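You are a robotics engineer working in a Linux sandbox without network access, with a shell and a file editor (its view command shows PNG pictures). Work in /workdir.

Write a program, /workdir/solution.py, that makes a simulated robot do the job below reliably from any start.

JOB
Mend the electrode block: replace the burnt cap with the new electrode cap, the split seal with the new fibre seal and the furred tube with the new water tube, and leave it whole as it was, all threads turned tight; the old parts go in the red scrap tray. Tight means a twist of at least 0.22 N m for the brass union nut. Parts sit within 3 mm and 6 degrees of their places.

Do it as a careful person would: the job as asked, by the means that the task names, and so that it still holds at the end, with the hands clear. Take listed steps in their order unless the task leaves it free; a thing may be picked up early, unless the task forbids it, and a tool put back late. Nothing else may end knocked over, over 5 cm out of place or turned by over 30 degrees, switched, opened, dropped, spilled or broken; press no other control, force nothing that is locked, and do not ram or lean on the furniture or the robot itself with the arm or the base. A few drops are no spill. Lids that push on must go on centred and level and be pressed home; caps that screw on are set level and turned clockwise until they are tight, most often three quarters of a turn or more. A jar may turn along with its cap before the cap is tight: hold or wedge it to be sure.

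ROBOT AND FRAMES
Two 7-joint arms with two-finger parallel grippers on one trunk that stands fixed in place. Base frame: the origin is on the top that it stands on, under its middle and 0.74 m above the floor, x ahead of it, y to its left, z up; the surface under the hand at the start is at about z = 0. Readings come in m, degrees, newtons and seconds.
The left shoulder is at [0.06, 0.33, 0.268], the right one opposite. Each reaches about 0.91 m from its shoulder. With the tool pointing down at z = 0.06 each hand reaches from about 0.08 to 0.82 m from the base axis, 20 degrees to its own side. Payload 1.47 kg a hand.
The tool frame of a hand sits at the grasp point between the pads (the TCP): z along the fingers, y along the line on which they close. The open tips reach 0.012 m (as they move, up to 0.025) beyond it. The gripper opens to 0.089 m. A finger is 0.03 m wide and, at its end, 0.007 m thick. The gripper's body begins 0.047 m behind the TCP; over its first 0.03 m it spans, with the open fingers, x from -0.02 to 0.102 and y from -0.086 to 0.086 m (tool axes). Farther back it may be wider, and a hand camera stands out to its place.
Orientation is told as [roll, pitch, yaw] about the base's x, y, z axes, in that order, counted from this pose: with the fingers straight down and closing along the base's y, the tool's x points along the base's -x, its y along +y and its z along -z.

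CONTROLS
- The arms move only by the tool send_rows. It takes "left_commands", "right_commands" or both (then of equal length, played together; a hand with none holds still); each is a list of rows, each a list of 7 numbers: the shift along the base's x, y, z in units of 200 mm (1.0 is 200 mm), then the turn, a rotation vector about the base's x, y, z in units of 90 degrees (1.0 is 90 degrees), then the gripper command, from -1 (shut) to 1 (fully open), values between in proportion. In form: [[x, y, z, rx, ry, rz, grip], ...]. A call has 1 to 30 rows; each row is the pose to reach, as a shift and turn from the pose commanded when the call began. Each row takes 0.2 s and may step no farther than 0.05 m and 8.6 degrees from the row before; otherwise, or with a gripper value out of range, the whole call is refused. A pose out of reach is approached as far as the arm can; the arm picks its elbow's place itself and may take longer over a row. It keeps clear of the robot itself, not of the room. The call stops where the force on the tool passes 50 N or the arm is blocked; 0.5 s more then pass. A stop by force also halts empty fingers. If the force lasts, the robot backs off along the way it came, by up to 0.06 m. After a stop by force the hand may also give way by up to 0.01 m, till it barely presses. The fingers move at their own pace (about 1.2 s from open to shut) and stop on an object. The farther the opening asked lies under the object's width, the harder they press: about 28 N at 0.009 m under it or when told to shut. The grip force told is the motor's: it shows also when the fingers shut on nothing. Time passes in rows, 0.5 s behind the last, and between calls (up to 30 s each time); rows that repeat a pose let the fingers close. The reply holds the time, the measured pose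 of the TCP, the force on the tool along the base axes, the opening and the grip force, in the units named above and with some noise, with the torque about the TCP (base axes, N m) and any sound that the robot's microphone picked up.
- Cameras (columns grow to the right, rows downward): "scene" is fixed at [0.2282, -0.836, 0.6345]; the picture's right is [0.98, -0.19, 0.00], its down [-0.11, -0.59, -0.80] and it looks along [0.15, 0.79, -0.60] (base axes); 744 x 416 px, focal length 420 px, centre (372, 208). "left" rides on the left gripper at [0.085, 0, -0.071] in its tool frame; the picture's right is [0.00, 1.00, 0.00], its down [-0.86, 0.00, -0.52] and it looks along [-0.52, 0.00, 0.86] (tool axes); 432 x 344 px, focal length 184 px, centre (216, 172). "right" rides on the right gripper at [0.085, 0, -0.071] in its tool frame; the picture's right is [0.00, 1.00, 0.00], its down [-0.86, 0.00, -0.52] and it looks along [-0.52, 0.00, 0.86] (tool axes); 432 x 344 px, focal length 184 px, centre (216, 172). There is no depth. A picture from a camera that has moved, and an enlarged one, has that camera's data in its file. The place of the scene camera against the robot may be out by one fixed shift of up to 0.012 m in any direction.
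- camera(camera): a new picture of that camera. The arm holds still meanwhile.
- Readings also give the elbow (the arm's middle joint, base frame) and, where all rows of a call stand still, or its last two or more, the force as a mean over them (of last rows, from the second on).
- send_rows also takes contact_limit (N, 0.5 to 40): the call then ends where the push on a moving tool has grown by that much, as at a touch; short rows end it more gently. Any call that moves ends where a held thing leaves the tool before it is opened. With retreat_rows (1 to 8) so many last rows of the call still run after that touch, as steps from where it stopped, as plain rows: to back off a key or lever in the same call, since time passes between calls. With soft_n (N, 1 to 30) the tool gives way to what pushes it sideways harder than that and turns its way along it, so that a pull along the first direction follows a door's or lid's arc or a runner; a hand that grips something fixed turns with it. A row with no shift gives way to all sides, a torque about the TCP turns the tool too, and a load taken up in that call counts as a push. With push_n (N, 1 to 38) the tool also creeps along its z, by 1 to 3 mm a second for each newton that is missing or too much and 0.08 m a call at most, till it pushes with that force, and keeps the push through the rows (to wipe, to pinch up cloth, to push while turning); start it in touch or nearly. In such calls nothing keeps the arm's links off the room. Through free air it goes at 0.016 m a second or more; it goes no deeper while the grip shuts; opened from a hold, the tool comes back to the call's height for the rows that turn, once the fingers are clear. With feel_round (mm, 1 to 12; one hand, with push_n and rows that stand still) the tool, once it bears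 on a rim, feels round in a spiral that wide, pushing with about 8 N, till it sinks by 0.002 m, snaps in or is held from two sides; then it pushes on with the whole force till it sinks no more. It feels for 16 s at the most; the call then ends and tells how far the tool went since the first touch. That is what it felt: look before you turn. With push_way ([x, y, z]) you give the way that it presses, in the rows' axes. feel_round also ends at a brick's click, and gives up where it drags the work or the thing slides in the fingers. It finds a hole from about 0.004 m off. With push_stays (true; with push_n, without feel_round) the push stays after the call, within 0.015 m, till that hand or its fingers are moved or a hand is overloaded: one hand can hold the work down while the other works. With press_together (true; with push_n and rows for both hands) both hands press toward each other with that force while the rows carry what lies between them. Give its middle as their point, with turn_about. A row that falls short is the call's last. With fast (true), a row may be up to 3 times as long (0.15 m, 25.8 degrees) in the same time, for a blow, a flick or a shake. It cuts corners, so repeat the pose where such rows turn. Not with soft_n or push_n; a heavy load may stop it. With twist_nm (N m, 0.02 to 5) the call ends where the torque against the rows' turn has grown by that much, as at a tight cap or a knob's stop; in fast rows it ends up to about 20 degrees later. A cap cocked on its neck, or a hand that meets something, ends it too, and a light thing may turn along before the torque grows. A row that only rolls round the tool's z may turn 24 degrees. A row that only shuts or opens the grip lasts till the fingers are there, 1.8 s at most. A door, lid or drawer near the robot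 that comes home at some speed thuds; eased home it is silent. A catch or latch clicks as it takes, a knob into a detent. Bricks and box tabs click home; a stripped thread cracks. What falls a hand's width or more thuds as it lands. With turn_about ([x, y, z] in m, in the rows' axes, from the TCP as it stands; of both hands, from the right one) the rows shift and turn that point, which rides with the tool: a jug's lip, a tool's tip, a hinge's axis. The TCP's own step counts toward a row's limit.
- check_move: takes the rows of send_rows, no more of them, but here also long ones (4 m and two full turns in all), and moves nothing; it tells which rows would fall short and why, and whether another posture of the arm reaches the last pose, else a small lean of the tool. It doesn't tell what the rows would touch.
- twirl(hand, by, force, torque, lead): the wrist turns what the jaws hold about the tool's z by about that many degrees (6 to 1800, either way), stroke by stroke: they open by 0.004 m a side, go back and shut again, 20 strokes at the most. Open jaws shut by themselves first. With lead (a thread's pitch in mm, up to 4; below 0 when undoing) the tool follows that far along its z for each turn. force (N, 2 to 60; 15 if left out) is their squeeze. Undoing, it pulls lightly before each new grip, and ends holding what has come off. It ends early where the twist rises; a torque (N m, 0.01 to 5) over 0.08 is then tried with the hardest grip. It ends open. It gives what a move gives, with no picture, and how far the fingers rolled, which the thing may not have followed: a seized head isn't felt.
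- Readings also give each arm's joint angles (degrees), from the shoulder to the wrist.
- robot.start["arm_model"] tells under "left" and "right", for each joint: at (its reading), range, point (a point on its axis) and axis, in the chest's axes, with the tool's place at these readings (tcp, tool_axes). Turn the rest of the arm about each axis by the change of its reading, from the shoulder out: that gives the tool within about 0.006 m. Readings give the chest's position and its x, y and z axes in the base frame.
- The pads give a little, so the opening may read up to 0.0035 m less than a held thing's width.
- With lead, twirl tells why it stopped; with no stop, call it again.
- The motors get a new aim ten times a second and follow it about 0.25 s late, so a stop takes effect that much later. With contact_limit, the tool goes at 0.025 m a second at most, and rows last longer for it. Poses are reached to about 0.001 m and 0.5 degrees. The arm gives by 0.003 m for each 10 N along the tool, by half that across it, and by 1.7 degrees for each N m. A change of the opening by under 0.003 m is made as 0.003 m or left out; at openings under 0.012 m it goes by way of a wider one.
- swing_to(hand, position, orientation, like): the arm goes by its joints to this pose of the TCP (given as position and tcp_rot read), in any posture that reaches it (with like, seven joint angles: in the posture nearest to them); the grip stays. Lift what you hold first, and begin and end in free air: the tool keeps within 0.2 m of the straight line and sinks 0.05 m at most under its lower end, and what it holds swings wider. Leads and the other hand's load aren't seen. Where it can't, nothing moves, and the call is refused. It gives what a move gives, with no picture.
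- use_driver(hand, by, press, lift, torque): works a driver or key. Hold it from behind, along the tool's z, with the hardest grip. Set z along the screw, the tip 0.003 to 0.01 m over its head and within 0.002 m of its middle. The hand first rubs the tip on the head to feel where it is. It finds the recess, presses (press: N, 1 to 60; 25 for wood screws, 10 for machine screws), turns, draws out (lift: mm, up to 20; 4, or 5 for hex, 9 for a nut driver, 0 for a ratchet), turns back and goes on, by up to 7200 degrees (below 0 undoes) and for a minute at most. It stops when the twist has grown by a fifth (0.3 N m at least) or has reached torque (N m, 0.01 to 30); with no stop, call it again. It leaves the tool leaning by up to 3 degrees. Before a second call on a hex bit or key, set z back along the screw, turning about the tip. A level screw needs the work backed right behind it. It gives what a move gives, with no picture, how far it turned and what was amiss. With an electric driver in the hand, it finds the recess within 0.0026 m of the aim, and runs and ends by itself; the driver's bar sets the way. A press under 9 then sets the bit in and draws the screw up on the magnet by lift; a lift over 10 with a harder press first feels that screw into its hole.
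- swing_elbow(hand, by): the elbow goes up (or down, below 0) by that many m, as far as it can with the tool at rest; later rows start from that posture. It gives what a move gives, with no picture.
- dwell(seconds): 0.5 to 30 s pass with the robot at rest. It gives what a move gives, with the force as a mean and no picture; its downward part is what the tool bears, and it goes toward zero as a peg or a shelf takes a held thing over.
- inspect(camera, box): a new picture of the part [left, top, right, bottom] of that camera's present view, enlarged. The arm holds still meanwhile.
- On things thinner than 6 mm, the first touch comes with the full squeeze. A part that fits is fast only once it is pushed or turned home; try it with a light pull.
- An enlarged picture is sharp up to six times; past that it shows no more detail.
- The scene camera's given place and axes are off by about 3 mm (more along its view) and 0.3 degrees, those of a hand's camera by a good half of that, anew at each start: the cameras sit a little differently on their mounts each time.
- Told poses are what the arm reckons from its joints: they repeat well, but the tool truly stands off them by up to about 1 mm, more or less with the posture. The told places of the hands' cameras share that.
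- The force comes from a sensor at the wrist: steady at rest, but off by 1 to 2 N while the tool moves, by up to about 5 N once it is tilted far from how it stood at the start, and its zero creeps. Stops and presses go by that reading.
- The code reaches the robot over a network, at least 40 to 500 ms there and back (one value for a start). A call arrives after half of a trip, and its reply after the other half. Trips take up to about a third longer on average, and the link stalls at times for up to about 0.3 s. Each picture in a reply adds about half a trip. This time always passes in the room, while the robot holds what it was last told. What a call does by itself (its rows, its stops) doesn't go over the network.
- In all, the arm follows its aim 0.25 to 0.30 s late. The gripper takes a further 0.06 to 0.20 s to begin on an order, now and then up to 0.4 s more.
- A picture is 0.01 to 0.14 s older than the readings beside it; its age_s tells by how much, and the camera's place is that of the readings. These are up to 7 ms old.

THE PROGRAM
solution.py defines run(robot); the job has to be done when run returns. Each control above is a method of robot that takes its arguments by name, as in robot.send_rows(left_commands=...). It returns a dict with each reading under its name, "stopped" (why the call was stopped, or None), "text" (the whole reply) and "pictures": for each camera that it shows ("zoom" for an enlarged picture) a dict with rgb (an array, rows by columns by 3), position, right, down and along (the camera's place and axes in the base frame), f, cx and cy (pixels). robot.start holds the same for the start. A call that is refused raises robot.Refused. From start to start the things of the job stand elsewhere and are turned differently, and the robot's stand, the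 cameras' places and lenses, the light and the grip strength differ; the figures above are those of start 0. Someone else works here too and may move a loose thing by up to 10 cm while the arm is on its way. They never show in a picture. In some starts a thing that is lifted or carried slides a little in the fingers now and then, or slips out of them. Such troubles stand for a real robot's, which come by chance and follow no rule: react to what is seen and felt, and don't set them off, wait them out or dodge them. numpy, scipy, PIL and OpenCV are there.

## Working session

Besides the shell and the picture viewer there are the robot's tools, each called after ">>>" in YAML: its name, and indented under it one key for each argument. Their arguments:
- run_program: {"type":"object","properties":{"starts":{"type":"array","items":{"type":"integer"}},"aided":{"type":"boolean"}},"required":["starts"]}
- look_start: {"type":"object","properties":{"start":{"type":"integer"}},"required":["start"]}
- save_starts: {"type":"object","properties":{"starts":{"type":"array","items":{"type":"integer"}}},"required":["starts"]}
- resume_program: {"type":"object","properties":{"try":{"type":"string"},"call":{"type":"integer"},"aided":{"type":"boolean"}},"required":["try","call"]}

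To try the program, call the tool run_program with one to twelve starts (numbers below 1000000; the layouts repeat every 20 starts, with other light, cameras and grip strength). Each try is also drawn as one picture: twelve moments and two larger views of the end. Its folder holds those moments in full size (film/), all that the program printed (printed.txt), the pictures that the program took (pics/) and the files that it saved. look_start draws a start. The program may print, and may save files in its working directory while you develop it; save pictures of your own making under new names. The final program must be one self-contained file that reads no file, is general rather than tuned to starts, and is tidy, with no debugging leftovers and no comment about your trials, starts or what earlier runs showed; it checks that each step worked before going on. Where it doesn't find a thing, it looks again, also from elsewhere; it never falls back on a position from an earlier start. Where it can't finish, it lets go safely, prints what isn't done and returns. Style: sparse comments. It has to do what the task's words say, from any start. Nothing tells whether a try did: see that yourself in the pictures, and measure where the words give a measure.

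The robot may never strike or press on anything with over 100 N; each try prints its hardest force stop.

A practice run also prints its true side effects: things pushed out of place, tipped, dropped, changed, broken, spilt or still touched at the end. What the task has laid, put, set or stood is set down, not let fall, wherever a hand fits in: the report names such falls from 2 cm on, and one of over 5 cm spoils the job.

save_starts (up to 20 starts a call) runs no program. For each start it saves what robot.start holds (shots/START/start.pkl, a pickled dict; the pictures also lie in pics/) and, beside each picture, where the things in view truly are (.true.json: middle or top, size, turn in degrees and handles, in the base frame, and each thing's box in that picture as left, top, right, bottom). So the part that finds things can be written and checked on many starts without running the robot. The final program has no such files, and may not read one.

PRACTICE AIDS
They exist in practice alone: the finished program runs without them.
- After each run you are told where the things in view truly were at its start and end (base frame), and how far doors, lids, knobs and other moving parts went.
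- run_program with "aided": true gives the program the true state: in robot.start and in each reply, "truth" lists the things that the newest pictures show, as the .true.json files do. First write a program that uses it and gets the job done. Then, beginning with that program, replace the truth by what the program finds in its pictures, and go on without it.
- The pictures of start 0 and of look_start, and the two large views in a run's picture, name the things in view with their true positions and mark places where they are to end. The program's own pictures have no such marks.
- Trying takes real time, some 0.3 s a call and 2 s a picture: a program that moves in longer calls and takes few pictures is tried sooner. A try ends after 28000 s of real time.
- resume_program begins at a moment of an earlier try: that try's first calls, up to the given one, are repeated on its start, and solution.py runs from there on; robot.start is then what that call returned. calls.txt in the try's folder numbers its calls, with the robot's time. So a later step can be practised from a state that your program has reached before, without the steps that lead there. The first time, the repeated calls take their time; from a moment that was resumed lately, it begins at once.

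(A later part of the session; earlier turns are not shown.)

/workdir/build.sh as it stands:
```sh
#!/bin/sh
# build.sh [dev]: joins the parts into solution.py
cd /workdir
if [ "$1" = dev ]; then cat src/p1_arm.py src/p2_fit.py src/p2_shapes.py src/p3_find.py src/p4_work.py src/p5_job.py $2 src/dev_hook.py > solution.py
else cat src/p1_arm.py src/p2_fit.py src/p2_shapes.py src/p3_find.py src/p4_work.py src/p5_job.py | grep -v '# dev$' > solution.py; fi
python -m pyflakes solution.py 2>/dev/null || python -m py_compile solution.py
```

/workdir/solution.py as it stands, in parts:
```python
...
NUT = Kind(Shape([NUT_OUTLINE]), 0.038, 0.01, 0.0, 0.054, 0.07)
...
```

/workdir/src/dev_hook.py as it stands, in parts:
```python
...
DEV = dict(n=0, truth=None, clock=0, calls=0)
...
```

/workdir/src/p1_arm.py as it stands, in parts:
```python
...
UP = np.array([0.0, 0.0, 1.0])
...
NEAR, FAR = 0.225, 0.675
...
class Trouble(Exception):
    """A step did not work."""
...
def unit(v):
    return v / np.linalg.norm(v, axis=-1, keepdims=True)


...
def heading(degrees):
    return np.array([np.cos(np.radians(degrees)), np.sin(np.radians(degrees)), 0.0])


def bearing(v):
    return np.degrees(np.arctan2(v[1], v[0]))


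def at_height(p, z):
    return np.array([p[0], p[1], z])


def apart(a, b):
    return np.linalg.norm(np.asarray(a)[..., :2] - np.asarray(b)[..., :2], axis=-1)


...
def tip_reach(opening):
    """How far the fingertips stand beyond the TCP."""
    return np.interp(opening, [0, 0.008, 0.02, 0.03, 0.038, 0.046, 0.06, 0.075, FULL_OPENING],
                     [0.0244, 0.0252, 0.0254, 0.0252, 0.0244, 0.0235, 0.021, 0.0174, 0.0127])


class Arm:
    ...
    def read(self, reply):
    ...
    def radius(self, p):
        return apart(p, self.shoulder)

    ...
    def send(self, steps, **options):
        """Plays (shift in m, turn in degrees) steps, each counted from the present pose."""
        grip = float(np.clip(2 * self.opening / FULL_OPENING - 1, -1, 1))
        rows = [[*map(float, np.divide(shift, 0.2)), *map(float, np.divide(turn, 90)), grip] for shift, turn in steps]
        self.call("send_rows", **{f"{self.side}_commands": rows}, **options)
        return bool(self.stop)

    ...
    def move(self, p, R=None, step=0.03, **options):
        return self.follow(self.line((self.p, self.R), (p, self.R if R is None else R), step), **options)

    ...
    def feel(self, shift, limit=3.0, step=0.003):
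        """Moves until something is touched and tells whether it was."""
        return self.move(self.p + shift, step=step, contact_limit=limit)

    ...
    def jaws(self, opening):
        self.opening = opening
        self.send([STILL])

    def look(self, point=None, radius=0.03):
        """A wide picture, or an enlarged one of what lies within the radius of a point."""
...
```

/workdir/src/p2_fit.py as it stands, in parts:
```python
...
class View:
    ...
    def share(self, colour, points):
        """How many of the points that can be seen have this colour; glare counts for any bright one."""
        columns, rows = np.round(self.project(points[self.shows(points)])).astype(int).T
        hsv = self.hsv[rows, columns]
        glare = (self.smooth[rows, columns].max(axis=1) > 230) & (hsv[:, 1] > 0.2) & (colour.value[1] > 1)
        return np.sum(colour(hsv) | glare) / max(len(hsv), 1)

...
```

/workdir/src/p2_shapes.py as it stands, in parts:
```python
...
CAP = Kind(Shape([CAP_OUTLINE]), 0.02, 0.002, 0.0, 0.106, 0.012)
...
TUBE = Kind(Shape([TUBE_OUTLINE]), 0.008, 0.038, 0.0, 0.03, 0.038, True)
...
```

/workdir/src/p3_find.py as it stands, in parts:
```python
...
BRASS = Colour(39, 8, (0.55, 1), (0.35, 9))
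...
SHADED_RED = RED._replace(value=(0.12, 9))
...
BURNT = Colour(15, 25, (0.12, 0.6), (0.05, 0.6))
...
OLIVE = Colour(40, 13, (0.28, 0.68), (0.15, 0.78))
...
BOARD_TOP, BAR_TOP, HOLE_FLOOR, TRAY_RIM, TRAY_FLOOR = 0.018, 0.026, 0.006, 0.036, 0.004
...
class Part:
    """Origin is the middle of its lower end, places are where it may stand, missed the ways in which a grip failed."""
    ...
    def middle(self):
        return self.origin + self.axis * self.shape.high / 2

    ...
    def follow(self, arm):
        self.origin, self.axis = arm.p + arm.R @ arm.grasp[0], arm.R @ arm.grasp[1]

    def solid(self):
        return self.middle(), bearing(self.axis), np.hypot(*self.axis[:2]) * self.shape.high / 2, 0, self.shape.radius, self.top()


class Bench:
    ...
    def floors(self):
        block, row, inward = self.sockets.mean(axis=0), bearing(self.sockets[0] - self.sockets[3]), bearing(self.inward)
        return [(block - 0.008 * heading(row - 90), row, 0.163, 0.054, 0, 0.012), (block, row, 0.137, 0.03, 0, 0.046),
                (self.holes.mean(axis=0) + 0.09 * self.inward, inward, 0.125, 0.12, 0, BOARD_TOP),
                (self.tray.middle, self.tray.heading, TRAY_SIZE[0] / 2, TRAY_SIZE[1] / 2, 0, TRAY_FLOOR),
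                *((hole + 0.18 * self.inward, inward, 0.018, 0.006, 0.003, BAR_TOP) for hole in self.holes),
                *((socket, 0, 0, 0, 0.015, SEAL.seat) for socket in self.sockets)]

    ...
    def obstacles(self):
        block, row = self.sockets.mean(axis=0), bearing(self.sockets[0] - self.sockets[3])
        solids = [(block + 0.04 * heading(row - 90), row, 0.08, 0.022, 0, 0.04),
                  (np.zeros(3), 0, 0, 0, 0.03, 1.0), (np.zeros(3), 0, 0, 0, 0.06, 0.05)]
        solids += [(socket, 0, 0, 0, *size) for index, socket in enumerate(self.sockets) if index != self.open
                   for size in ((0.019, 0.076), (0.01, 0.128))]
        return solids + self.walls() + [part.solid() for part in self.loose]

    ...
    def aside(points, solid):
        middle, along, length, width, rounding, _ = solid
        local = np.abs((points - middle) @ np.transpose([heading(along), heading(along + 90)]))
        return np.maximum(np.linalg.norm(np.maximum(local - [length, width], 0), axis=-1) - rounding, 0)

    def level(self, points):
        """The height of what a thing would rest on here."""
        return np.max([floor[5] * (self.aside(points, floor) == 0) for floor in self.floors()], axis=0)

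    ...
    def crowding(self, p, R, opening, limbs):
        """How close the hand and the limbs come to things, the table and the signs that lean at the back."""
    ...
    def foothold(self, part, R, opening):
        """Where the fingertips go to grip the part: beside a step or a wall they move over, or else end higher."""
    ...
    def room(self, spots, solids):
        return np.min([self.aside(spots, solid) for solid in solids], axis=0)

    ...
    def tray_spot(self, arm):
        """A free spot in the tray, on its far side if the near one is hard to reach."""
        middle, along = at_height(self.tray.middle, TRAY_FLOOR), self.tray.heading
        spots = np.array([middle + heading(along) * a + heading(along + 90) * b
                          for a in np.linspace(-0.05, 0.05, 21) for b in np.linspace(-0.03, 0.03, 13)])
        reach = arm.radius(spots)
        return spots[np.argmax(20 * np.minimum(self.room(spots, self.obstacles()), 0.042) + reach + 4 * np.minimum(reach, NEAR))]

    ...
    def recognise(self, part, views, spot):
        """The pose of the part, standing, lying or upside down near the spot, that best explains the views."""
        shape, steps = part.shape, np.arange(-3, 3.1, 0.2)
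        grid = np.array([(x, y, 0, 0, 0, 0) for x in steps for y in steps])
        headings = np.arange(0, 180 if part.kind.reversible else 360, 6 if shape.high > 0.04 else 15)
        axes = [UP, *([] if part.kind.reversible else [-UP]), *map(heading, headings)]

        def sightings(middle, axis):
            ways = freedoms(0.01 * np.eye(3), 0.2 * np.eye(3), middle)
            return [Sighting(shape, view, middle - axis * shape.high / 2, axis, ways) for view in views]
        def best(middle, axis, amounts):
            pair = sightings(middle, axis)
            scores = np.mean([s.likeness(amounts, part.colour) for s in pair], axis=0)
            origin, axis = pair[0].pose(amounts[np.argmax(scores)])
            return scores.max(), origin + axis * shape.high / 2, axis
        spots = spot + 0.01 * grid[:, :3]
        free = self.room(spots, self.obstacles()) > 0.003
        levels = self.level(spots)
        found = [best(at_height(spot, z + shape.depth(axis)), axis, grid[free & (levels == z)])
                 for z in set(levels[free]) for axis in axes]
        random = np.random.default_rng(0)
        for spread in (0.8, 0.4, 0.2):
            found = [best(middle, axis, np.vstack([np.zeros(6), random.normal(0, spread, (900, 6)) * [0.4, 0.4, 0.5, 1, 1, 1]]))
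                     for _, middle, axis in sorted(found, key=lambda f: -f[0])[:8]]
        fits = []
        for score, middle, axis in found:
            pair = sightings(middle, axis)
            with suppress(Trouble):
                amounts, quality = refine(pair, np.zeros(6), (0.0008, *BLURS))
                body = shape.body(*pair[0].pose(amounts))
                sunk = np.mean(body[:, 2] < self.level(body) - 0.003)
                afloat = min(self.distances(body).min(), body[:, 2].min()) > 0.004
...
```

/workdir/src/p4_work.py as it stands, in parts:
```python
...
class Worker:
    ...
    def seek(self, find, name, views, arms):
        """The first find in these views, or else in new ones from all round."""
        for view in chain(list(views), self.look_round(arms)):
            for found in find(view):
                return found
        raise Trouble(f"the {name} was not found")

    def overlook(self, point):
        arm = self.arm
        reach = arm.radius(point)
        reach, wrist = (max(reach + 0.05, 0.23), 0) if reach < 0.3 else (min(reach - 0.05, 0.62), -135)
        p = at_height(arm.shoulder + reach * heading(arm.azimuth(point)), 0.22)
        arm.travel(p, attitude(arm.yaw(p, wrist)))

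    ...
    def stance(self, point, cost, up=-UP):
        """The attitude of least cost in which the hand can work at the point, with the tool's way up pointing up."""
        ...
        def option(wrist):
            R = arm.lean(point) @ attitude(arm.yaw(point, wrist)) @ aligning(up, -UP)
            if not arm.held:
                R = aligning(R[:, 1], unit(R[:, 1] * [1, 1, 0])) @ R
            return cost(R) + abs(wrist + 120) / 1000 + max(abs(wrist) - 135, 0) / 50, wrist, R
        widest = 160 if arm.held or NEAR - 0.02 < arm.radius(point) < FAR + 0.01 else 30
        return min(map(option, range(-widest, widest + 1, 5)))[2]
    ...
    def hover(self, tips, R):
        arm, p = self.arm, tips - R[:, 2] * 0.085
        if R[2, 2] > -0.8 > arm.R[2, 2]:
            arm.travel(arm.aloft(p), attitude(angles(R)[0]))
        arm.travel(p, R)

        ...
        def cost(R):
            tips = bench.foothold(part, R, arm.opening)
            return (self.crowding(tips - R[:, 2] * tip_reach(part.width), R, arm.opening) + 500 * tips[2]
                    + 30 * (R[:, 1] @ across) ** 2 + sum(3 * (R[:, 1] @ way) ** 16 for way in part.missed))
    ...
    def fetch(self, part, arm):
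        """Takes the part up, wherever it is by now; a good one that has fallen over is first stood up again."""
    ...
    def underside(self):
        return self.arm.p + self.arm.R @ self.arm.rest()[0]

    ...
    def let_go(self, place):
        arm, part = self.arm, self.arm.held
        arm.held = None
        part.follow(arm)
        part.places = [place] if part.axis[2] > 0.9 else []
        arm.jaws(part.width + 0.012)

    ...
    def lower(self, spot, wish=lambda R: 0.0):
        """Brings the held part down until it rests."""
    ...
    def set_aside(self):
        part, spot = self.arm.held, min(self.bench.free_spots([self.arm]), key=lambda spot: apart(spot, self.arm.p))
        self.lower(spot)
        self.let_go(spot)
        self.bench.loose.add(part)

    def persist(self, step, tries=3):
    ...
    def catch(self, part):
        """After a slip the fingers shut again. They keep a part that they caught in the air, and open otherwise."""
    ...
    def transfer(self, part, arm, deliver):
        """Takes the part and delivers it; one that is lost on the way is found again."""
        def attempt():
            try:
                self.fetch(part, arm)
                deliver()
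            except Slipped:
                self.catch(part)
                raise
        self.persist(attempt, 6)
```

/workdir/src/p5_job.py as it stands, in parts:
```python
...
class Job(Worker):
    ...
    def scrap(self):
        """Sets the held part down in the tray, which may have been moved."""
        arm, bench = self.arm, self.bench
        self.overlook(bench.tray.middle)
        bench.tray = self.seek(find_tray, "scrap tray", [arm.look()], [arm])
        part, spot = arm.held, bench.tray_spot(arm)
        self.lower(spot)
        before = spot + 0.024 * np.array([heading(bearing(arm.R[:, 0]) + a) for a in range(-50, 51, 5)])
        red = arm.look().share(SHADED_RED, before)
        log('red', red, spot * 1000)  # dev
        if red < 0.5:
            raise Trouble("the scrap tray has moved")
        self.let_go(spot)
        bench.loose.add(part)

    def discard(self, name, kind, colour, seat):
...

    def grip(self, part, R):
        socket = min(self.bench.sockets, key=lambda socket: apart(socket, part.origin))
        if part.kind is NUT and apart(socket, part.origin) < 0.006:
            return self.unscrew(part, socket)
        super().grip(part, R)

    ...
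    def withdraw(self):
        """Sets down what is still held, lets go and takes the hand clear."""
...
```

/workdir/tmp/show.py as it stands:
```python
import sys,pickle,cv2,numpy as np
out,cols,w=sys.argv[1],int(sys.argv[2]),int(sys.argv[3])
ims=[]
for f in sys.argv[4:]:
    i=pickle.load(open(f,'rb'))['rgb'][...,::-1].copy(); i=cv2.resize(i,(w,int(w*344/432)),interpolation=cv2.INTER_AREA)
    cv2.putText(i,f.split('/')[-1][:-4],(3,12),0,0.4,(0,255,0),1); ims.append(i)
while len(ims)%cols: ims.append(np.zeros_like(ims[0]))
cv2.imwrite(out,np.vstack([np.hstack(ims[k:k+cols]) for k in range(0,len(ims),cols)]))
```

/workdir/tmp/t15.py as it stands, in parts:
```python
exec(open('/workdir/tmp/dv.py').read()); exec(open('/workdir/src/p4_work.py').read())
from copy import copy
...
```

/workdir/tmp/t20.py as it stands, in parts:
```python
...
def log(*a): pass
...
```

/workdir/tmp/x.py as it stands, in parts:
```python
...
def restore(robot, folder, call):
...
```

View /workdir/tmp/a.png

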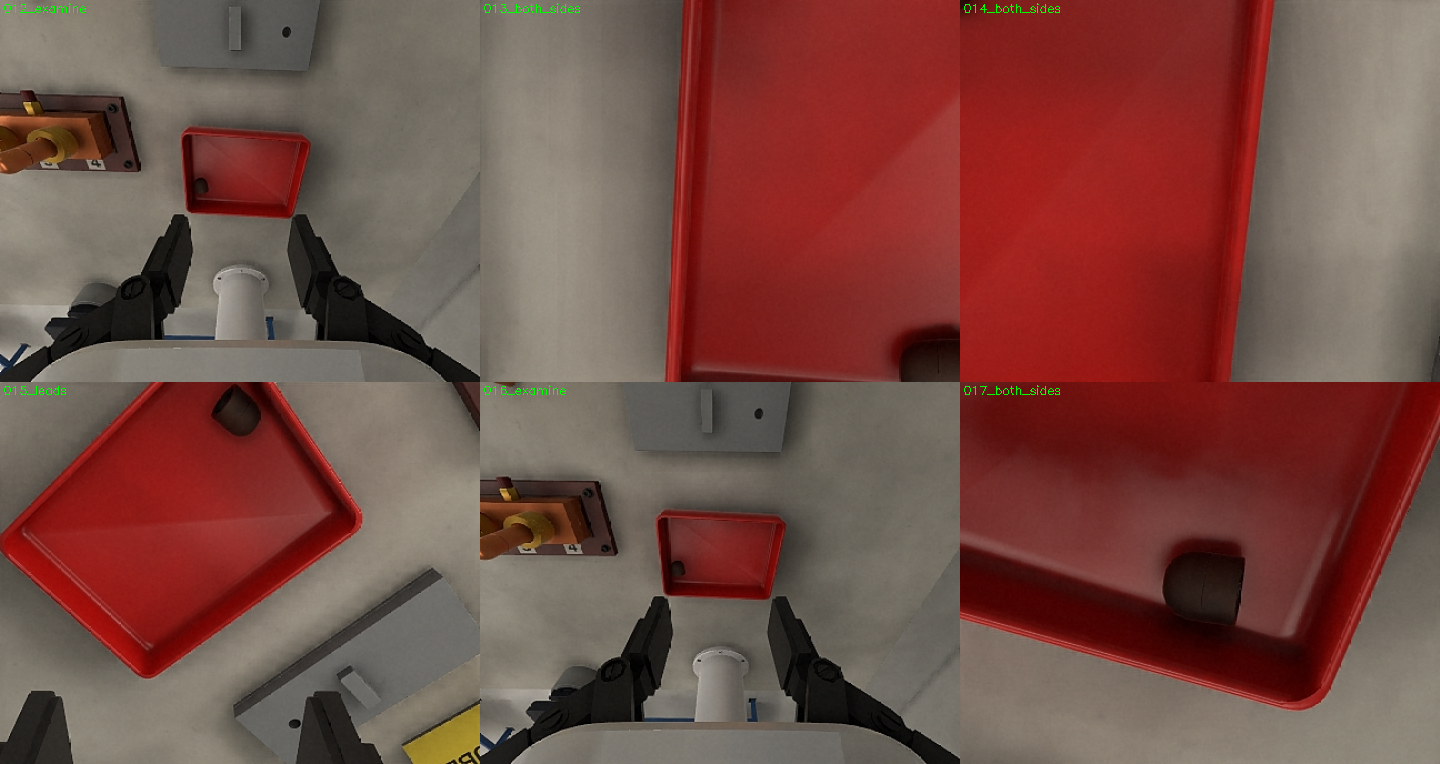

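```bash
cd /workdir && python - <<'E'
def sub(p,a,b):
    s=open(p).read(); assert s.count(a)==1,(p,a,s.count(a)); open(p,'w').write(s.replace(a,b))
sub('src/p3_find.py','''                 for z in set(levels[free]) for axis in axes]
''','''                 for z in set(levels[free]) for axis in axes]
        if part.kind is NUT:
            found += [best(socket + UP * 0.125, unit(UP + 0.5 * heading(h)), grid / 4)
                      for socket in self.sockets if apart(socket, spot) < 0.04 for h in range(0, 360, 45)]
''')
sub('src/p3_find.py','''"""The pose of the part, standing, lying or upside down near the spot, that best explains the views."""''',
 '''"""The pose near the spot that best explains the views: standing, lying, upside down or hung on a cap."""''')
sub('src/p4_work.py','''            return cost(R) + abs(wrist + 120) / 1000 + max(abs(wrist) - 135, 0) / 50, wrist, R
''','''            reach = arm.radius(point - 0.2 * R[:, 2])
            strain = max(NEAR - reach, reach - FAR, 0) * 50 + max(abs(wrist) - 135, 0) / 50
            return cost(R) + strain + abs(wrist + 120) / 1000, wrist, R
''')
sub('src/p4_work.py','''    def grip(self, part, R):
        arm, reach = self.arm, tip_reach(part.width)
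        tips = self.bench.foothold(part, R, arm.opening)
''','''    def rake(self, part):
        """Drags the part away from the wall or step that it lies against, with the fingers shut."""
        arm, bench, top = self.arm, self.bench, at_height(part.middle(), part.top())
        solids = [solid for solid in bench.floors() + bench.obstacles() if solid[5] > part.middle()[2]]
        nearest = min(solids, key=lambda solid: bench.aside(top, solid))
        ways = [heading(degrees) for degrees in range(0, 360, 5)]
        off = max(ways, key=lambda way: bench.aside(top + 0.002 * way, nearest))
        away = max(ways, key=lambda way: bench.room(top + 0.02 * way, solids))
        tips = top + 0.009 * off + 0.003 * away
        arm.opening = 0
        R = self.stance(tips, lambda R: self.crowding(tips - R[:, 2] * tip_reach(0), R, 0) + 30 * (R[:, 1] @ off) ** 2)
        self.hover(tips, R)
        if arm.move(tips - R[:, 2] * (tip_reach(0) - 0.003), step=0.004, contact_limit=2.5):
            arm.send([(away * shift, np.zeros(3)) for shift in np.linspace(0, 0.03, 16)], push_n=3, push_way=[0, 0, -1])
        log('NOTE', 'rake', part.name, top * 1000, off, away, (arm.p + R[:, 2] * tip_reach(0)) * 1000, arm.force)  # dev
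        arm.move(arm.p + UP * 0.03, step=0.005)

    def grip(self, part, R):
        arm, reach = self.arm, tip_reach(part.width)
        tips = self.bench.foothold(part, R, arm.opening)
        if tips[2] > part.top() - 0.002:
            self.rake(part)
            raise Trouble(f"the {part.name} lay too close to a wall")
''')
sub('src/p4_work.py','''        """Takes the part and delivers it; one that is lost on the way is found again."""
        def attempt():
            try:
                self.fetch(part, arm)
                deliver()
            except Slipped:
                self.catch(part)
                raise
        self.persist(attempt, 6)
''','''        """Takes the part and delivers it; one that is lost is found again, one that is held badly is taken anew."""
        def attempt():
            try:
                try:
                    self.fetch(part, arm)
                    deliver()
                finally:
                    if self.arm.held:
                        self.set_aside()
                        part.places = []
            except Slipped:
                self.catch(part)
                raise
        self.persist(attempt, 7)
''')
sub('src/p5_job.py','''        if part.kind is NUT and apart(socket, part.origin) < 0.006:''','''        if part.kind is NUT and apart(socket, part.origin) < 0.006 and part.origin[2] < 0.08:''')
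sub('src/p5_job.py','''        arm, bench = self.arm, self.bench
        self.overlook(bench.tray.middle)
        bench.tray = self.seek(find_tray, "scrap tray", [arm.look()], [arm])
        part, spot = arm.held, bench.tray_spot(arm)
        self.lower(spot)
        before = spot + 0.024 * np.array([heading(bearing(arm.R[:, 0]) + a) for a in range(-50, 51, 5)])
        red = arm.look().share(SHADED_RED, before)
        log('red', red, spot * 1000)  # dev
        if red < 0.5:
            raise Trouble("the scrap tray has moved")
        self.let_go(spot)
        bench.loose.add(part)
''','''        arm, bench, part = self.arm, self.bench, self.arm.held
        for _ in range(3):
            self.overlook(bench.tray.middle)
            bench.tray = self.seek(find_tray, "scrap tray", [arm.look()], [arm])
            spot = bench.tray_spot(arm)
            self.lower(spot)
            before = spot + 0.024 * np.array([heading(bearing(arm.R[:, 0]) + a) for a in range(-50, 51, 5)])
            red = arm.look().share(SHADED_RED, before)
            log('red', red, spot * 1000)  # dev
            if red > 0.5:
                self.let_go(spot)
                return bench.loose.add(part)
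        raise Trouble("the hand did not come down in the scrap tray")
''')
E
cat tmp/t23.py; cat tmp/t20.py | head -30; grep -n "calibrate right\|calibrate left" runs/044_start3/log.txt | cut -c1-100
```

```text
__name__='x'; exec(open('/workdir/tmp/t20.py').read())
j=job_of(12); j.arm=j.right; b=j.bench
c=Part('cap',CAP,BURNT); c.origin=np.array([.321,-.371,.004]); b.loose.add(c)
p=Part('s',SEAL,BROWN,worn=True); p.origin=np.array([.308,-.413,.004])
t=time.time(); R=j.attack(p); print(angles(R), b.foothold(p,R,j.arm.opening)-p.hold(), time.time()-t)
p=Part('n',NUT,BRASS); p.axis=unit(np.array([-.7,.71,0])); p.origin=np.array([.3126,.0485,.031]); j.arm=j.left
R=j.attack(p); print(angles(R), b.foothold(p,R,j.arm.opening)-p.hold())
for n in range(20):
    j=job_of(n); b=j.bench; out=[]
    seen={}
    for f in glob.glob(f'/workdir/shots/{n}/pics/*.true.json'):
        d=json.load(open(f))
        for t in (d if isinstance(d,list) else d.get('things', d)):
            if t['name']=='electrode cap' and t['centre'][2]>.05: continue
            seen[t['name']]=t
    for name,kind,o,arm in [('cap',CAP,np.array(seen['electrode cap']['centre'])-UP*.011 if 'electrode cap' in seen else None,j.left),('seal',SEAL,np.array(seen['fibre seal']['centre'])-UP*.002 if 'fibre seal' in seen else None,j.left),('old',SEAL,b.sockets[1]+UP*.062,j.right),('tube',TUBE,b.sockets[2]+UP*.03,j.right)]:
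        if o is None: continue
        b.open=1 if name=='old' else 2 if name=='tube' else None
        j.arm=arm; p=Part(name,kind,BLUE); p.origin=o; R=j.attack(p)
        out.append(f"{name} w{arm.wrist(o,angles(R)[0]):5.0f} {((b.foothold(p,R,arm.opening)-p.hold())*1000).round(0)}")
    print(n,' | '.join(out))
import json,glob,pickle,time,types
for f in ('p1_arm','p2_fit','p2_shapes','p3_find','p4_work','p5_job'): exec(open(f'/workdir/src/{f}.py').read())
def log(*a): pass
np.set_printoptions(precision=3, suppress=True, linewidth=200)
def bench_of(n):
    seen={}
    for f in glob.glob(f'/workdir/shots/{n}/pics/*.true.json'):
        d=json.load(open(f))
        for t in (d if isinstance(d,list) else d.get('things', d)): seen[t['name']]=t
    c=np.array(seen['burnt cap']['centre'])*[1,1,0]
    sockets=c-np.outer(np.arange(4),[0,.07,0])
    t=seen['water tube']; X,Y=heading(t['yaw']),heading(t['yaw']+90)
    o=np.array(t['centre'])*[1,1,0]-.03*X-.03*Y+UP*.018
    holes=np.array([o+x*X+.09*Y for x in (-.09,-.03,.03,.09)])
    tr=seen['scrap tray']
    return Bench(sockets,holes,holes-.06*Y,Blob(np.array(tr['top']),.162,.122,tr['yaw']))
def job_of(n):
    st=pickle.load(open(f'/workdir/shots/{n}/start.pkl','rb'))
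    j=Job(types.SimpleNamespace(start=st)); j.bench=bench_of(n); return j
if __name__=='__main__':
  for n in range(20):
    try: j=job_of(n)
    except KeyError as e: print(n,'missing',e); continue
    out=[]
    for cur in (j.left,j.right):
        j.arm=cur; j.bench.loose=set()
        nut=Part('nut',NUT,BRASS); j.left.p=j.bench.sockets[1]
        nut.origin=min(j.bench.free_spots([j.left]),key=lambda s:apart(s,j.left.p)); j.bench.loose.add(nut)
        for k in range(2):
            t=time.time()
2:[45s c23 p9] calibrate right [400.22 105.06  -0.03] [ 2.31 -1.42 -1.62] [-0.01  0.03  0.04] 0.7
9:[85s c47 p16] calibrate left [399.59  34.9   -0.06] [ 0.06 -0.27 -0.97] [ 0.    0.2  -0.05] 0.67
```

```bash
cd /workdir && python - <<'E'
def sub(p,a,b):
    s=open(p).read(); assert s.count(a)==1,(p,a,s.count(a)); open(p,'w').write(s.replace(a,b))
sub('src/p4_work.py','if tips[2] > part.top() - 0.002:','if tips[2] > max(part.top() - 0.002, self.bench.level(part.middle()) + 0.003):')
E
cat > tmp/e11.py <<'E'

def run(robot):
    DEV['loud'] = False
    t = robot.start['clock']
    if t < 110:
        job = restore(robot, '044_start9', 52); job.arm = job.right
        part = Part('burnt cap', CAP, BURNT, [], worn=True); part.origin = np.array([.321, -.260, .004])
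        job.transfer(part, job.right, job.scrap)
    elif t < 210:
        job = restore(robot, '044_start3', 111); job.arm = job.left; job.bench.sockets += np.array([.3996, .0349, 0]) - job.bench.sockets[1]
        part = Part('nut', NUT, BRASS, [job.bench.sockets[1] + UP * .0605]); part.origin = np.array([.385, .033, .151])
        job.arm.jaws(0.05)
        job.transfer(part, job.left, job.set_aside)
    else:
        job = restore(robot, '044_start4', 479); job.arm = job.right
        part = Part('furred tube', TUBE, OLIVE, [], worn=True); part.origin = np.array([.306, -.233, -.014])
        job.transfer(part, job.right, job.scrap)
    job.withdraw()
E
cat tmp/rs.py tmp/e11.py > tmp/x.py && ./build.sh dev tmp/x.py; python tmp/t23.py | cut -c1-150 | head -8
```

```text
[-68.532   0.      0.   ] [-0.003  0.008  0.001] 0.20134949684143066
[-13.2   0.    0. ] [-0.009  0.002 -0.007]
0 cap w -120 [0. 0. 0.] | seal w  -20 [0. 0. 0.] | old w  -90 [0. 0. 0.] | tube w -115 [0. 0. 0.]
1 cap w -100 [0. 0. 0.] | seal w  -30 [0. 0. 0.] | old w  -85 [0. 0. 0.] | tube w -105 [0. 0. 0.]
2 cap w   -0 [0. 0. 3.] | seal w    0 [0. 0. 0.] | old w  -85 [0. 0. 0.] | tube w -105 [0. 0. 0.]
3 cap w -125 [0. 0. 0.] | seal w   15 [0. 0. 0.] | old w  -85 [0. 0. 0.] | tube w -105 [0. 0. 0.]
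4 cap w -120 [0. 0. 0.] | seal w   10 [0. 0. 0.] | old w  -85 [0. 0. 0.] | tube w -110 [0. 0. 0.]
5 cap w -120 [0. 0. 0.] | seal w   -5 [0. 0. 0.] | old w  -85 [0. 0. 0.] | tube w -105 [0. 0. 0.]
```

>>> resume_program:
  try: "044_start9"
  call: 52
  aided: true

```text
start 9: the program ran to its end; ended at 207 s after 49 calls; force stops 0; side effects: block burnt was dropped, not set down; picture: runs/045_start9/film.png
truly, at the start (base frame, m): electrode shank middle [0.4, 0.105, 0.081], turned -90.0 degrees; fibre seal middle [0.322, 0.337, 0.028], turned -71.0 degrees; electrode shank middle [0.4, 0.035, 0.081], turned -90.0 degrees; water tube middle [0.457, 0.319, 0.032], turned -71.0 degrees; electrode shank middle [0.4, -0.035, 0.081], turned -90.0 degrees; electrode shank middle [0.4, -0.105, 0.081], turned -90.0 degrees; brass union nut middle [0.4, 0.105, 0.065], turned -90.0 degrees; electrode cap middle [0.547, -0.096, 0.011], turned 77.0 degrees; brass union nut middle [0.4, 0.035, 0.065], turned -90.0 degrees; electrode cap middle [0.4, 0.035, 0.117], turned -90.0 degrees; brass union nut middle [0.4, -0.035, 0.065], turned -90.0 degrees; electrode cap middle [0.4, -0.035, 0.117], turned -90.0 degrees; brass union nut middle [0.4, -0.105, 0.065], turned -90.0 degrees; electrode cap middle [0.4, -0.105, 0.117], turned -90.0 degrees; burnt cap middle [0.4, 0.105, 0.117], turned -90.0 degrees; scrap tray top [0.343, -0.324, 0.004], turned -92.0 degrees
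truly, at the end (base frame, m): electrode shank middle [0.4, 0.105, 0.081], turned -90.0 degrees; fibre seal middle [0.322, 0.337, 0.028], turned -71.0 degrees; electrode shank middle [0.4, 0.035, 0.081], turned -90.0 degrees; water tube middle [0.457, 0.319, 0.032], turned -71.0 degrees; electrode shank middle [0.4, -0.035, 0.081], turned -90.0 degrees; electrode shank middle [0.4, -0.105, 0.081], turned -90.0 degrees; brass union nut middle [0.4, 0.105, 0.065], turned -90.0 degrees; electrode cap middle [0.547, -0.096, 0.011], turned 77.0 degrees; brass union nut middle [0.4, 0.035, 0.065], turned -90.0 degrees; electrode cap middle [0.4, 0.035, 0.117], turned -90.0 degrees; brass union nut middle [0.4, -0.035, 0.065], turned -90.0 degrees; electrode cap middle [0.4, -0.035, 0.117], turned -90.0 degrees; brass union nut middle [0.4, -0.105, 0.065], turned -90.0 degrees; electrode cap middle [0.4, -0.105, 0.117], turned -90.0 degrees; burnt cap middle [0.362, -0.29, 0.014], turned 112.0 degrees; scrap tray top [0.344, -0.324, 0.004], turned -92.0 degrees
[130s c12 p3] NOTE rake burnt cap [ 321.8  -259.88   24.9 ] [-0. -1.  0.] [ 0.09 -1.    0.  ] [ 325.2 -301.3   15.2] [-0.2 -0.1 -0.1]
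Trying again: the burnt cap lay too close to a wall.
[163s c25 p7] NOTE rake burnt cap [ 323.3  -267.12   24.68] [-0. -1.  0.] [ 0.34 -0.94  0.  ] [ 334.4 -306.8   16.6] [-0.2  0.1 -0.2]
Trying again: the burnt cap lay too close to a wall.
```

>>> resume_program:
  try: "044_start3"
  call: 111
  aided: true

```text
start 3: the program ran to its end; ended at 260 s after 34 calls; force stops 0; side effects: none; picture: runs/046_start3/film.png
truly, at the start (base frame, m): electrode shank middle [0.4, 0.105, 0.081], turned -90.0 degrees; fibre seal middle [0.244, 0.36, 0.028], turned -66.0 degrees; electrode shank middle [0.4, 0.035, 0.081], turned -90.0 degrees; water tube middle [0.38, 0.355, 0.032], turned -66.0 degrees; electrode shank middle [0.4, -0.035, 0.081], turned -90.0 degrees; electrode shank middle [0.4, -0.105, 0.081], turned -90.0 degrees; brass union nut middle [0.4, 0.105, 0.065], turned -90.0 degrees; electrode cap middle [0.308, -0.044, 0.011], turned 98.0 degrees; brass union nut middle [0.4, 0.035, 0.065], turned -90.0 degrees; electrode cap middle [0.4, 0.035, 0.117], turned -90.0 degrees; brass union nut middle [0.4, -0.035, 0.065], turned -90.0 degrees; electrode cap middle [0.4, -0.035, 0.117], turned -90.0 degrees; brass union nut middle [0.4, -0.105, 0.065], turned -90.0 degrees; electrode cap middle [0.4, -0.105, 0.117], turned -90.0 degrees; burnt cap middle [0.4, 0.105, 0.117], turned -90.0 degrees; scrap tray top [0.28, -0.272, 0.004], turned -104.0 degrees
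truly, at the end (base frame, m): electrode shank middle [0.4, 0.105, 0.081], turned -90.0 degrees; fibre seal middle [0.244, 0.36, 0.028], turned -66.0 degrees; electrode shank middle [0.4, 0.034, 0.081], turned -90.0 degrees; water tube middle [0.38, 0.355, 0.032], turned -66.0 degrees; electrode shank middle [0.4, -0.035, 0.081], turned -90.0 degrees; electrode shank middle [0.4, -0.105, 0.081], turned -90.0 degrees; brass union nut middle [0.4, 0.105, 0.065], turned -90.0 degrees; electrode cap middle [0.4, 0.105, 0.118], turned 129.0 degrees; brass union nut middle [0.27, 0.035, 0.011], turned 168.0 degrees; electrode cap middle [0.4, 0.034, 0.117], turned -90.0 degrees; brass union nut middle [0.4, -0.035, 0.065], turned -90.0 degrees; electrode cap middle [0.4, -0.035, 0.117], turned -90.0 degrees; brass union nut middle [0.4, -0.105, 0.065], turned -90.0 degrees; electrode cap middle [0.4, -0.105, 0.117], turned -90.0 degrees; burnt cap middle [0.302, -0.242, 0.015], turned -134.0 degrees; scrap tray top [0.28, -0.272, 0.004], turned -104.0 degrees
```

>>> resume_program:
  try: "044_start4"
  call: 479
  aided: true

```text
start 4: the program ran to its end; ended at 1076 s after 23 calls; force stops 0; side effects: none; picture: runs/047_start4/film.png
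truly, at the start (base frame, m): electrode shank middle [0.35, 0.055, 0.081], turned -90.0 degrees; fibre seal middle [0.275, 0.318, 0.028], turned -83.0 degrees; electrode shank middle [0.35, -0.015, 0.081], turned -90.0 degrees; water tube middle [0.404, 0.273, 0.032], turned -83.0 degrees; electrode shank middle [0.35, -0.085, 0.081], turned -90.0 degrees; electrode shank middle [0.35, -0.155, 0.081], turned -90.0 degrees; brass union nut middle [0.35, 0.055, 0.065], turned -90.0 degrees; electrode cap middle [0.235, -0.054, 0.011], turned -165.0 degrees; brass union nut middle [0.35, -0.015, 0.065], turned -90.0 degrees; electrode cap middle [0.35, -0.015, 0.117], turned -90.0 degrees; brass union nut middle [0.35, -0.085, 0.065], turned -90.0 degrees; electrode cap middle [0.35, -0.085, 0.117], turned -90.0 degrees; brass union nut middle [0.35, -0.155, 0.065], turned -90.0 degrees; electrode cap middle [0.35, -0.155, 0.117], turned -90.0 degrees; burnt cap middle [0.35, 0.055, 0.117], turned -90.0 degrees; scrap tray top [0.225, -0.273, 0.004], turned -68.0 degrees
truly, at the end (base frame, m): electrode shank middle [0.35, 0.055, 0.081], turned -90.0 degrees; fibre seal middle [0.35, -0.015, 0.064], turned 141.0 degrees; electrode shank middle [0.35, -0.015, 0.081], turned -98.0 degrees; water tube middle [0.404, 0.273, 0.032], turned -83.0 degrees; fibre seal middle [0.349, -0.086, 0.064], turned -90.0 degrees; electrode shank middle [0.471, 0.221, 0.04], turned -86.0 degrees; electrode shank middle [0.35, -0.155, 0.081], turned -90.0 degrees; brass union nut middle [0.35, 0.055, 0.065], turned -90.0 degrees; electrode cap middle [0.35, 0.055, 0.117], turned 64.0 degrees; brass union nut middle [0.35, -0.015, 0.065], turned 175.0 degrees; electrode cap middle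 [0.35, -0.015, 0.117], turned -98.0 degrees; brass union nut middle [0.222, -0.084, 0.011], turned 106.0 degrees; electrode cap middle [0.471, 0.221, 0.075], turned -86.0 degrees; brass union nut middle [0.35, -0.155, 0.065], turned -90.0 degrees; electrode cap middle [0.35, -0.155, 0.117], turned -90.0 degrees; burnt cap middle [0.253, -0.3, 0.014], turned 54.0 degrees
[1068s c18 p4] NOTE lowered furred tube True [ 0.32  0.22 19.87]
```

```bash
cd /workdir && grep -v hyp runs/047_start4/log.txt | cut -c1-200; cut -c1-250 runs/047_start4/moves.txt | tail -12; ls runs/047_start4/; grep -i "rake" runs/045_start9/moves.txt | cut -c1-330; python tmp/show.py tmp/a.png 3 480 runs/047_start4/00[3-5]_*.pkl runs/045_start9/00[379]_*.pkl
```

```text
[1036s c6 p2] recognise furred tube [ 306. -233.    4.] (array([ 298.03, -256.08,    4.31]), array([0.32, 0.91, 0.27]), np.float64(0.9681483394520448))
[1047s c9 p3] locate [ 297.76 -255.98    4.28] off [-0.27  0.1  -0.03] q 0.87
[1047s c9 p3]    colour furred tube 0.91
[1053s c12 p3] grip furred tube 0.0076 28.0 [0.32 0.91 0.27] [66.59  0.    0.  ]
[1068s c18 p4] NOTE lowered furred tube True [ 0.32  0.22 19.87]
[1068s c18 p4] lower furred tube True [ 0.32  0.22 19.87]
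[1068s c19 p5] red 1.0 [ 252.44 -299.18    4.  ]
10 1048.8 r send<follow<move<grip (1, ([  2.13,   4.49, -27.4 ])) {} -> [ 308.9 -227.3   69.3] [ 0.1 -0.1 66.8] F [0.3 0.5 0.3] w 0.0241 0.0 j [ -6 -25  34 168  24  36 119] 
11 1051.2 r send<follow<move<grip (7, ([ -0.87,  -0.51, -31.7 ])) {'contact_limit': 6} -> [ 307.5 -228.4   37.1] [ 0.1 -0.2 66.3] F [0.3 1.  0.1] w 0.0241 0.0 j [ -8 -16  37 169  23  26 120] 
12 1052.9 r send<jaws<grip<grip (1, ([0., 0., 0.])) {} -> [ 307.5 -228.4   37.2] [ 0.1 -0.2 66.3] F [-0.1  0.9  0.2] w 0.0076 28.0 j [ -8 -16  37 169  23  26 120] 
13 1054.7 r send<follow<move<grip (5, ([ 0.,  0., 20.])) {} -> [ 307.5 -228.5   57.7] [ 0.  -0.2 66.3] F [0.6 0.8 0.1] w 0.0076 27.9 j [ -6 -22  35 168  24  32 119] 
14 1060.3 r send<follow<travel<overlook (23, ([-30.29, -25.5 , 162.3 ])) {} -> [ 277.4 -253.8  219.7] [  -0.1    0.1 -160.8] F [-0.1  0.7  0.1] w 0.0076 27.4 j [ 27 -52  -6 158  -5  73   5] 
16 1065.0 r send<follow<travel<carry (16, ([ -20.01,  -55.9 , -166.26])) {} -> [ 256.7 -310.1   53.3] [ -7.2  15.4 -82.9] F [0.  1.  0.7] w 0.0076 28.4 j [ 44 -48 -68 172 -40  53 -77] 
17 1066.7 r straighten<travel<carry<lower swing_elbow {'by': 0.2} -> [ 257.3 -309.7   53.3] [ -6.9  15.7 -82.8] F [-0.1  1.3  1. ] w 0.0076 27.8 j [  20  -30  -33  174   -4   43 -103] 
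18 1068.1 r send<follow<move<feel (6, ([  0.,   0., -22.])) {'contact_limit': 2.5} -> [ 257.7 -309.5   51.3] [ -6.9  15.7 -82.7] F [0.2 0.8 0.9] w 0.0076 27.9 j [  20  -30  -34  174   -4   42 -103] stopped in row 3 (right hand): the force on the tool
20 1070.0 r send<jaws<let_go<scrap (1, ([0., 0., 0.])) {} -> [ 257.8 -309.5   51.3] [ -6.9  15.7 -82.8] F [0.2 0.9 0.7] w 0.0194 0.1 j [  20  -30  -34  174   -4   42 -103] 
21 1071.5 r send<jaws<withdraw<run (1, ([0., 0., 0.])) {} -> [ 257.8 -309.5   51.3] [ -6.9  15.7 -82.7] F [0.2 0.8 0.7] w 0.0295 0.0 j [  20  -30  -34  174   -4   42 -103] 
22 1073.6 r send<follow<move<swing (6, ([  1.24,   0.13, 168.7 ])) {} -> [ 257.9 -310.   219.8] [ -6.8  15.5 -82.8] F [0.  1.1 0.2] w 0.0295 0.1 j [ 17 -53 -21 157  -2  82 -93] 
23 1076.2 r swing<swing<park<withdraw swing_to {} -> [ 220.5 -674.5  330.4] [   0.1    0.3 -124.9] F [0.2 0.4 0.4] w 0.0295 0.0 j [ -62  -19   -3  119   -1   80 -119] 
000_examine.pkl
001_both_sides.pkl
002_both_sides.pkl
003_confirm.pkl
004_scrap.pkl
005_scrap.pkl
calls.txt
film
film.png
log.txt
moves.txt
pics
printed.txt
solution.py
start.pickle
11 126.3 r send<follow<move<rake (16, ([  0.56,  -0.47, -63.3 ])) {'contact_limit': 2.5} -> [ 322.9 -271.6   47.9] [  0.1   0.4 -87.5] F [-0.5  0.1  1.4] w 0.0 22.4 j [ 47 -20 -42 168 -27  30 -62] stopped in row 16 (right hand): the force on the tool changed by as much as was asked; the
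12 130.2 r send<rake<grip<grip (16, ([  2.61, -29.89,   0.  ])) {'push_n': 3, 'push_way': [0, 0, -1]} -> [ 325.2 -301.3   39.6] [  0.1   0.4 -87.6] F [-0.2 -0.1 -0.1] w 0.0 22.7 j [ 44 -19 -46 169 -29  28 -66] 
13 132.0 r send<follow<move<rake (6, ([ 0.,  0., 30.])) {} -> [ 325.6 -301.9   70. ] [  0.1   0.4 -87.6] F [-0.1  0.1 -0.1] w 0.0 22.7 j [ 41 -28 -42 168 -30  38 -65] 
24 159.2 r send<follow<move<rake (17, ([ -0.47,   0.46, -64.12])) {'contact_limit': 2.5} -> [ 323.6 -278.8   48.5] [ -0.2   0.1 -89.1] F [-0.3  0.1  0.9] w 0.0 22.8 j [ 14 -16  -4 169  -2  28 -79] stopped in row 17 (right hand): the force on the tool changed by as much as was asked; the
25 163.1 r send<rake<grip<grip (16, ([ 10.26, -28.19,   0.  ])) {'push_n': 3, 'push_way': [0, 0, -1]} -> [ 334.4 -306.8   41. ] [ -0.2   0.1 -89.1] F [-0.2  0.1 -0.2] w 0.0 23.1 j [ 11 -13  -7 168  -4  25 -84] 
26 165.2 r send<follow<move<rake (7, ([ 0.,  0., 30.])) {} -> [ 334.4 -306.9   70.9] [ -0.2   0.1 -89.1] F [ 0.   0.  -0.1] w 0.0 23.1 j [ 11 -21  -7 167  -4  34 -83] 
```

View /workdir/tmp/a.png

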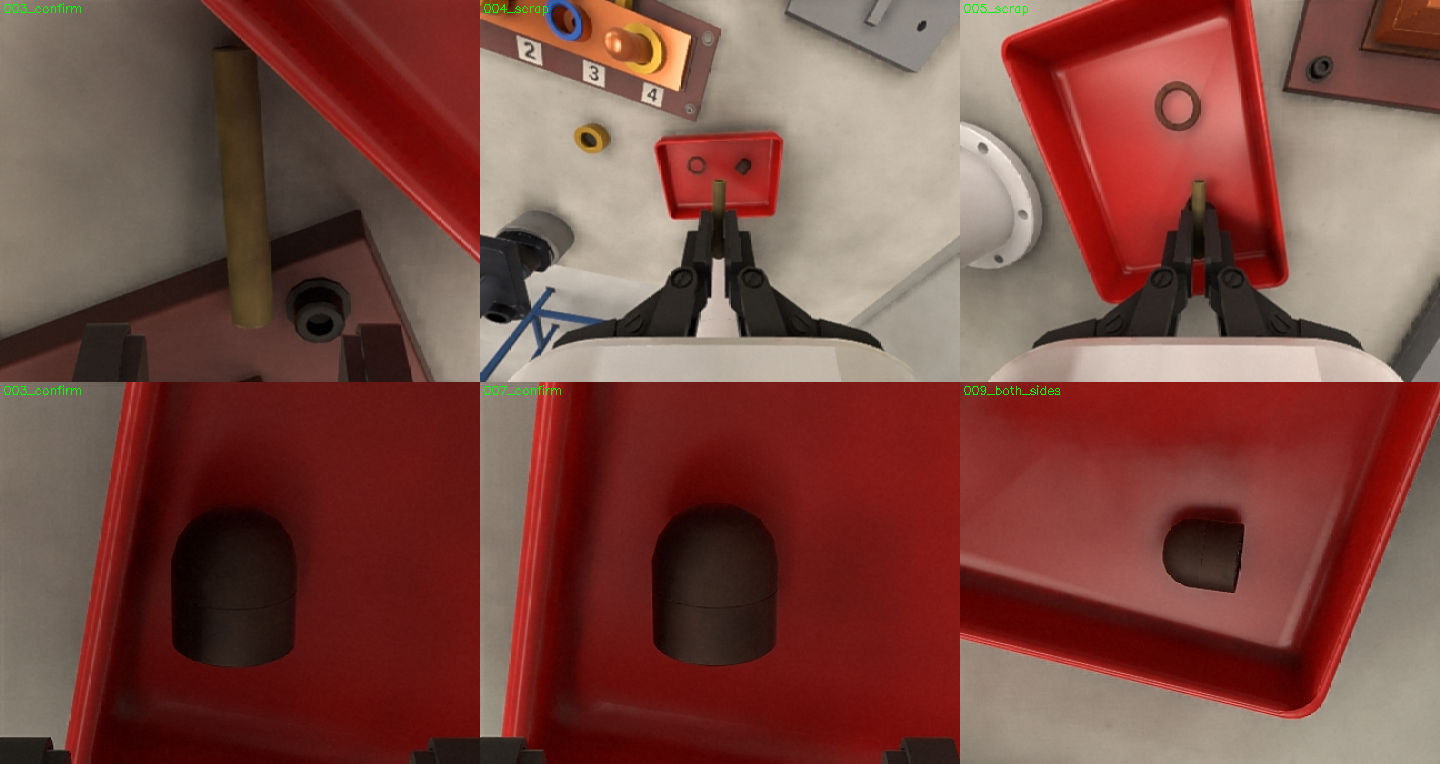

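```bash
cd /workdir && python - <<'E'
def sub(p,a,b):
    s=open(p).read(); assert s.count(a)==1,(p,a,s.count(a)); open(p,'w').write(s.replace(a,b))
sub('src/p4_work.py','''        if arm.move(tips - R[:, 2] * (tip_reach(0) - 0.003), step=0.004, contact_limit=2.5):
            arm.send([(away * shift, np.zeros(3)) for shift in np.linspace(0, 0.03, 16)], push_n=3, push_way=[0, 0, -1])
        log('NOTE', 'rake', part.name, top * 1000, off, away, (arm.p + R[:, 2] * tip_reach(0)) * 1000, arm.force)  # dev
        arm.move(arm.p + UP * 0.03, step=0.005)
''','''        for stroke in (0.006, 0.012, 0.024):
            arm.move(tips - R[:, 2] * tip_reach(0) + UP * 0.007, step=0.005, contact_limit=6)
            arm.feel(-UP * 0.01, 2.5, step=0.002)
            arm.send([(away * shift, np.zeros(3)) for shift in np.linspace(0, stroke, 10)], push_n=3, push_way=[0, 0, -1])
            log('NOTE', 'rake', part.name, top * 1000, off, away, (arm.p + R[:, 2] * tip_reach(0)) * 1000, arm.force)  # dev
            arm.move(arm.p + UP * 0.01, step=0.005)
''')
sub('src/p5_job.py','''        """Sets the held part down in the tray, which may have been moved."""''','''        """Sets the held part down on the floor of the tray, which may have been moved with what lies in it."""''')
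sub('src/p5_job.py','''            if red > 0.5:
                self.let_go(spot)
                return bench.loose.add(part)
        raise Trouble("the hand did not come down in the scrap tray")
''','''            if red > 0.5 and self.underside()[2] < TRAY_FLOOR + 0.01:
                self.let_go(spot)
                return bench.loose.add(part)
            part.follow(arm)
            bench.loose.add(copy(part))
        raise Trouble("the hand did not come down in the scrap tray")
''')
E
cat tmp/rs.py tmp/e11.py > tmp/x.py && ./build.sh dev tmp/x.py
```

```text
(no output)
```

>>> resume_program:
  try: "044_start9"
  call: 52
  aided: true

```text
start 9: the program ran to its end; ended at 190 s after 48 calls; force stops 0; side effects: block burnt was dropped, not set down; picture: runs/048_start9/film.png
truly, at the start (base frame, m): electrode shank middle [0.4, 0.105, 0.081], turned -90.0 degrees; fibre seal middle [0.322, 0.337, 0.028], turned -71.0 degrees; electrode shank middle [0.4, 0.035, 0.081], turned -90.0 degrees; water tube middle [0.457, 0.319, 0.032], turned -71.0 degrees; electrode shank middle [0.4, -0.035, 0.081], turned -90.0 degrees; electrode shank middle [0.4, -0.105, 0.081], turned -90.0 degrees; brass union nut middle [0.4, 0.105, 0.065], turned -90.0 degrees; electrode cap middle [0.547, -0.096, 0.011], turned 77.0 degrees; brass union nut middle [0.4, 0.035, 0.065], turned -90.0 degrees; electrode cap middle [0.4, 0.035, 0.117], turned -90.0 degrees; brass union nut middle [0.4, -0.035, 0.065], turned -90.0 degrees; electrode cap middle [0.4, -0.035, 0.117], turned -90.0 degrees; brass union nut middle [0.4, -0.105, 0.065], turned -90.0 degrees; electrode cap middle [0.4, -0.105, 0.117], turned -90.0 degrees; burnt cap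 middle [0.4, 0.105, 0.117], turned -90.0 degrees; scrap tray top [0.343, -0.324, 0.004], turned -92.0 degrees
truly, at the end (base frame, m): electrode shank middle [0.4, 0.105, 0.081], turned -90.0 degrees; fibre seal middle [0.322, 0.337, 0.028], turned -71.0 degrees; electrode shank middle [0.4, 0.035, 0.081], turned -90.0 degrees; water tube middle [0.457, 0.319, 0.032], turned -71.0 degrees; electrode shank middle [0.4, -0.035, 0.081], turned -90.0 degrees; electrode shank middle [0.4, -0.105, 0.081], turned -90.0 degrees; brass union nut middle [0.4, 0.105, 0.065], turned -90.0 degrees; electrode cap middle [0.547, -0.096, 0.011], turned 77.0 degrees; brass union nut middle [0.4, 0.035, 0.065], turned -90.0 degrees; electrode cap middle [0.4, 0.035, 0.117], turned -90.0 degrees; brass union nut middle [0.4, -0.035, 0.065], turned -90.0 degrees; electrode cap middle [0.4, -0.035, 0.117], turned -90.0 degrees; brass union nut middle [0.4, -0.105, 0.065], turned -90.0 degrees; electrode cap middle [0.4, -0.105, 0.117], turned -90.0 degrees; burnt cap middle [0.362, -0.289, 0.014], turned 111.0 degrees; scrap tray top [0.343, -0.323, 0.004], turned -92.0 degrees
[130s c13 p3] NOTE rake burnt cap [ 322.08 -259.8    25.21] [-0. -1.  0.] [ 0.09 -1.    0.  ] [ 323.3 -278.    23.5] [-0.8  0.   2.9]
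[137s c17 p3] NOTE rake burnt cap [ 322.08 -259.8    25.21] [-0. -1.  0.] [ 0.09 -1.    0.  ] [ 322.8 -284.2   23.1] [-0.2  0.1  0.3]
[144s c21 p3] NOTE rake burnt cap [ 322.08 -259.8    25.21] [-0. -1.  0.] [ 0.09 -1.    0.  ] [ 323.9 -295.    23.3] [-1.3 -0.1  2.4]
Trying again: the burnt cap lay too close to a wall.
```

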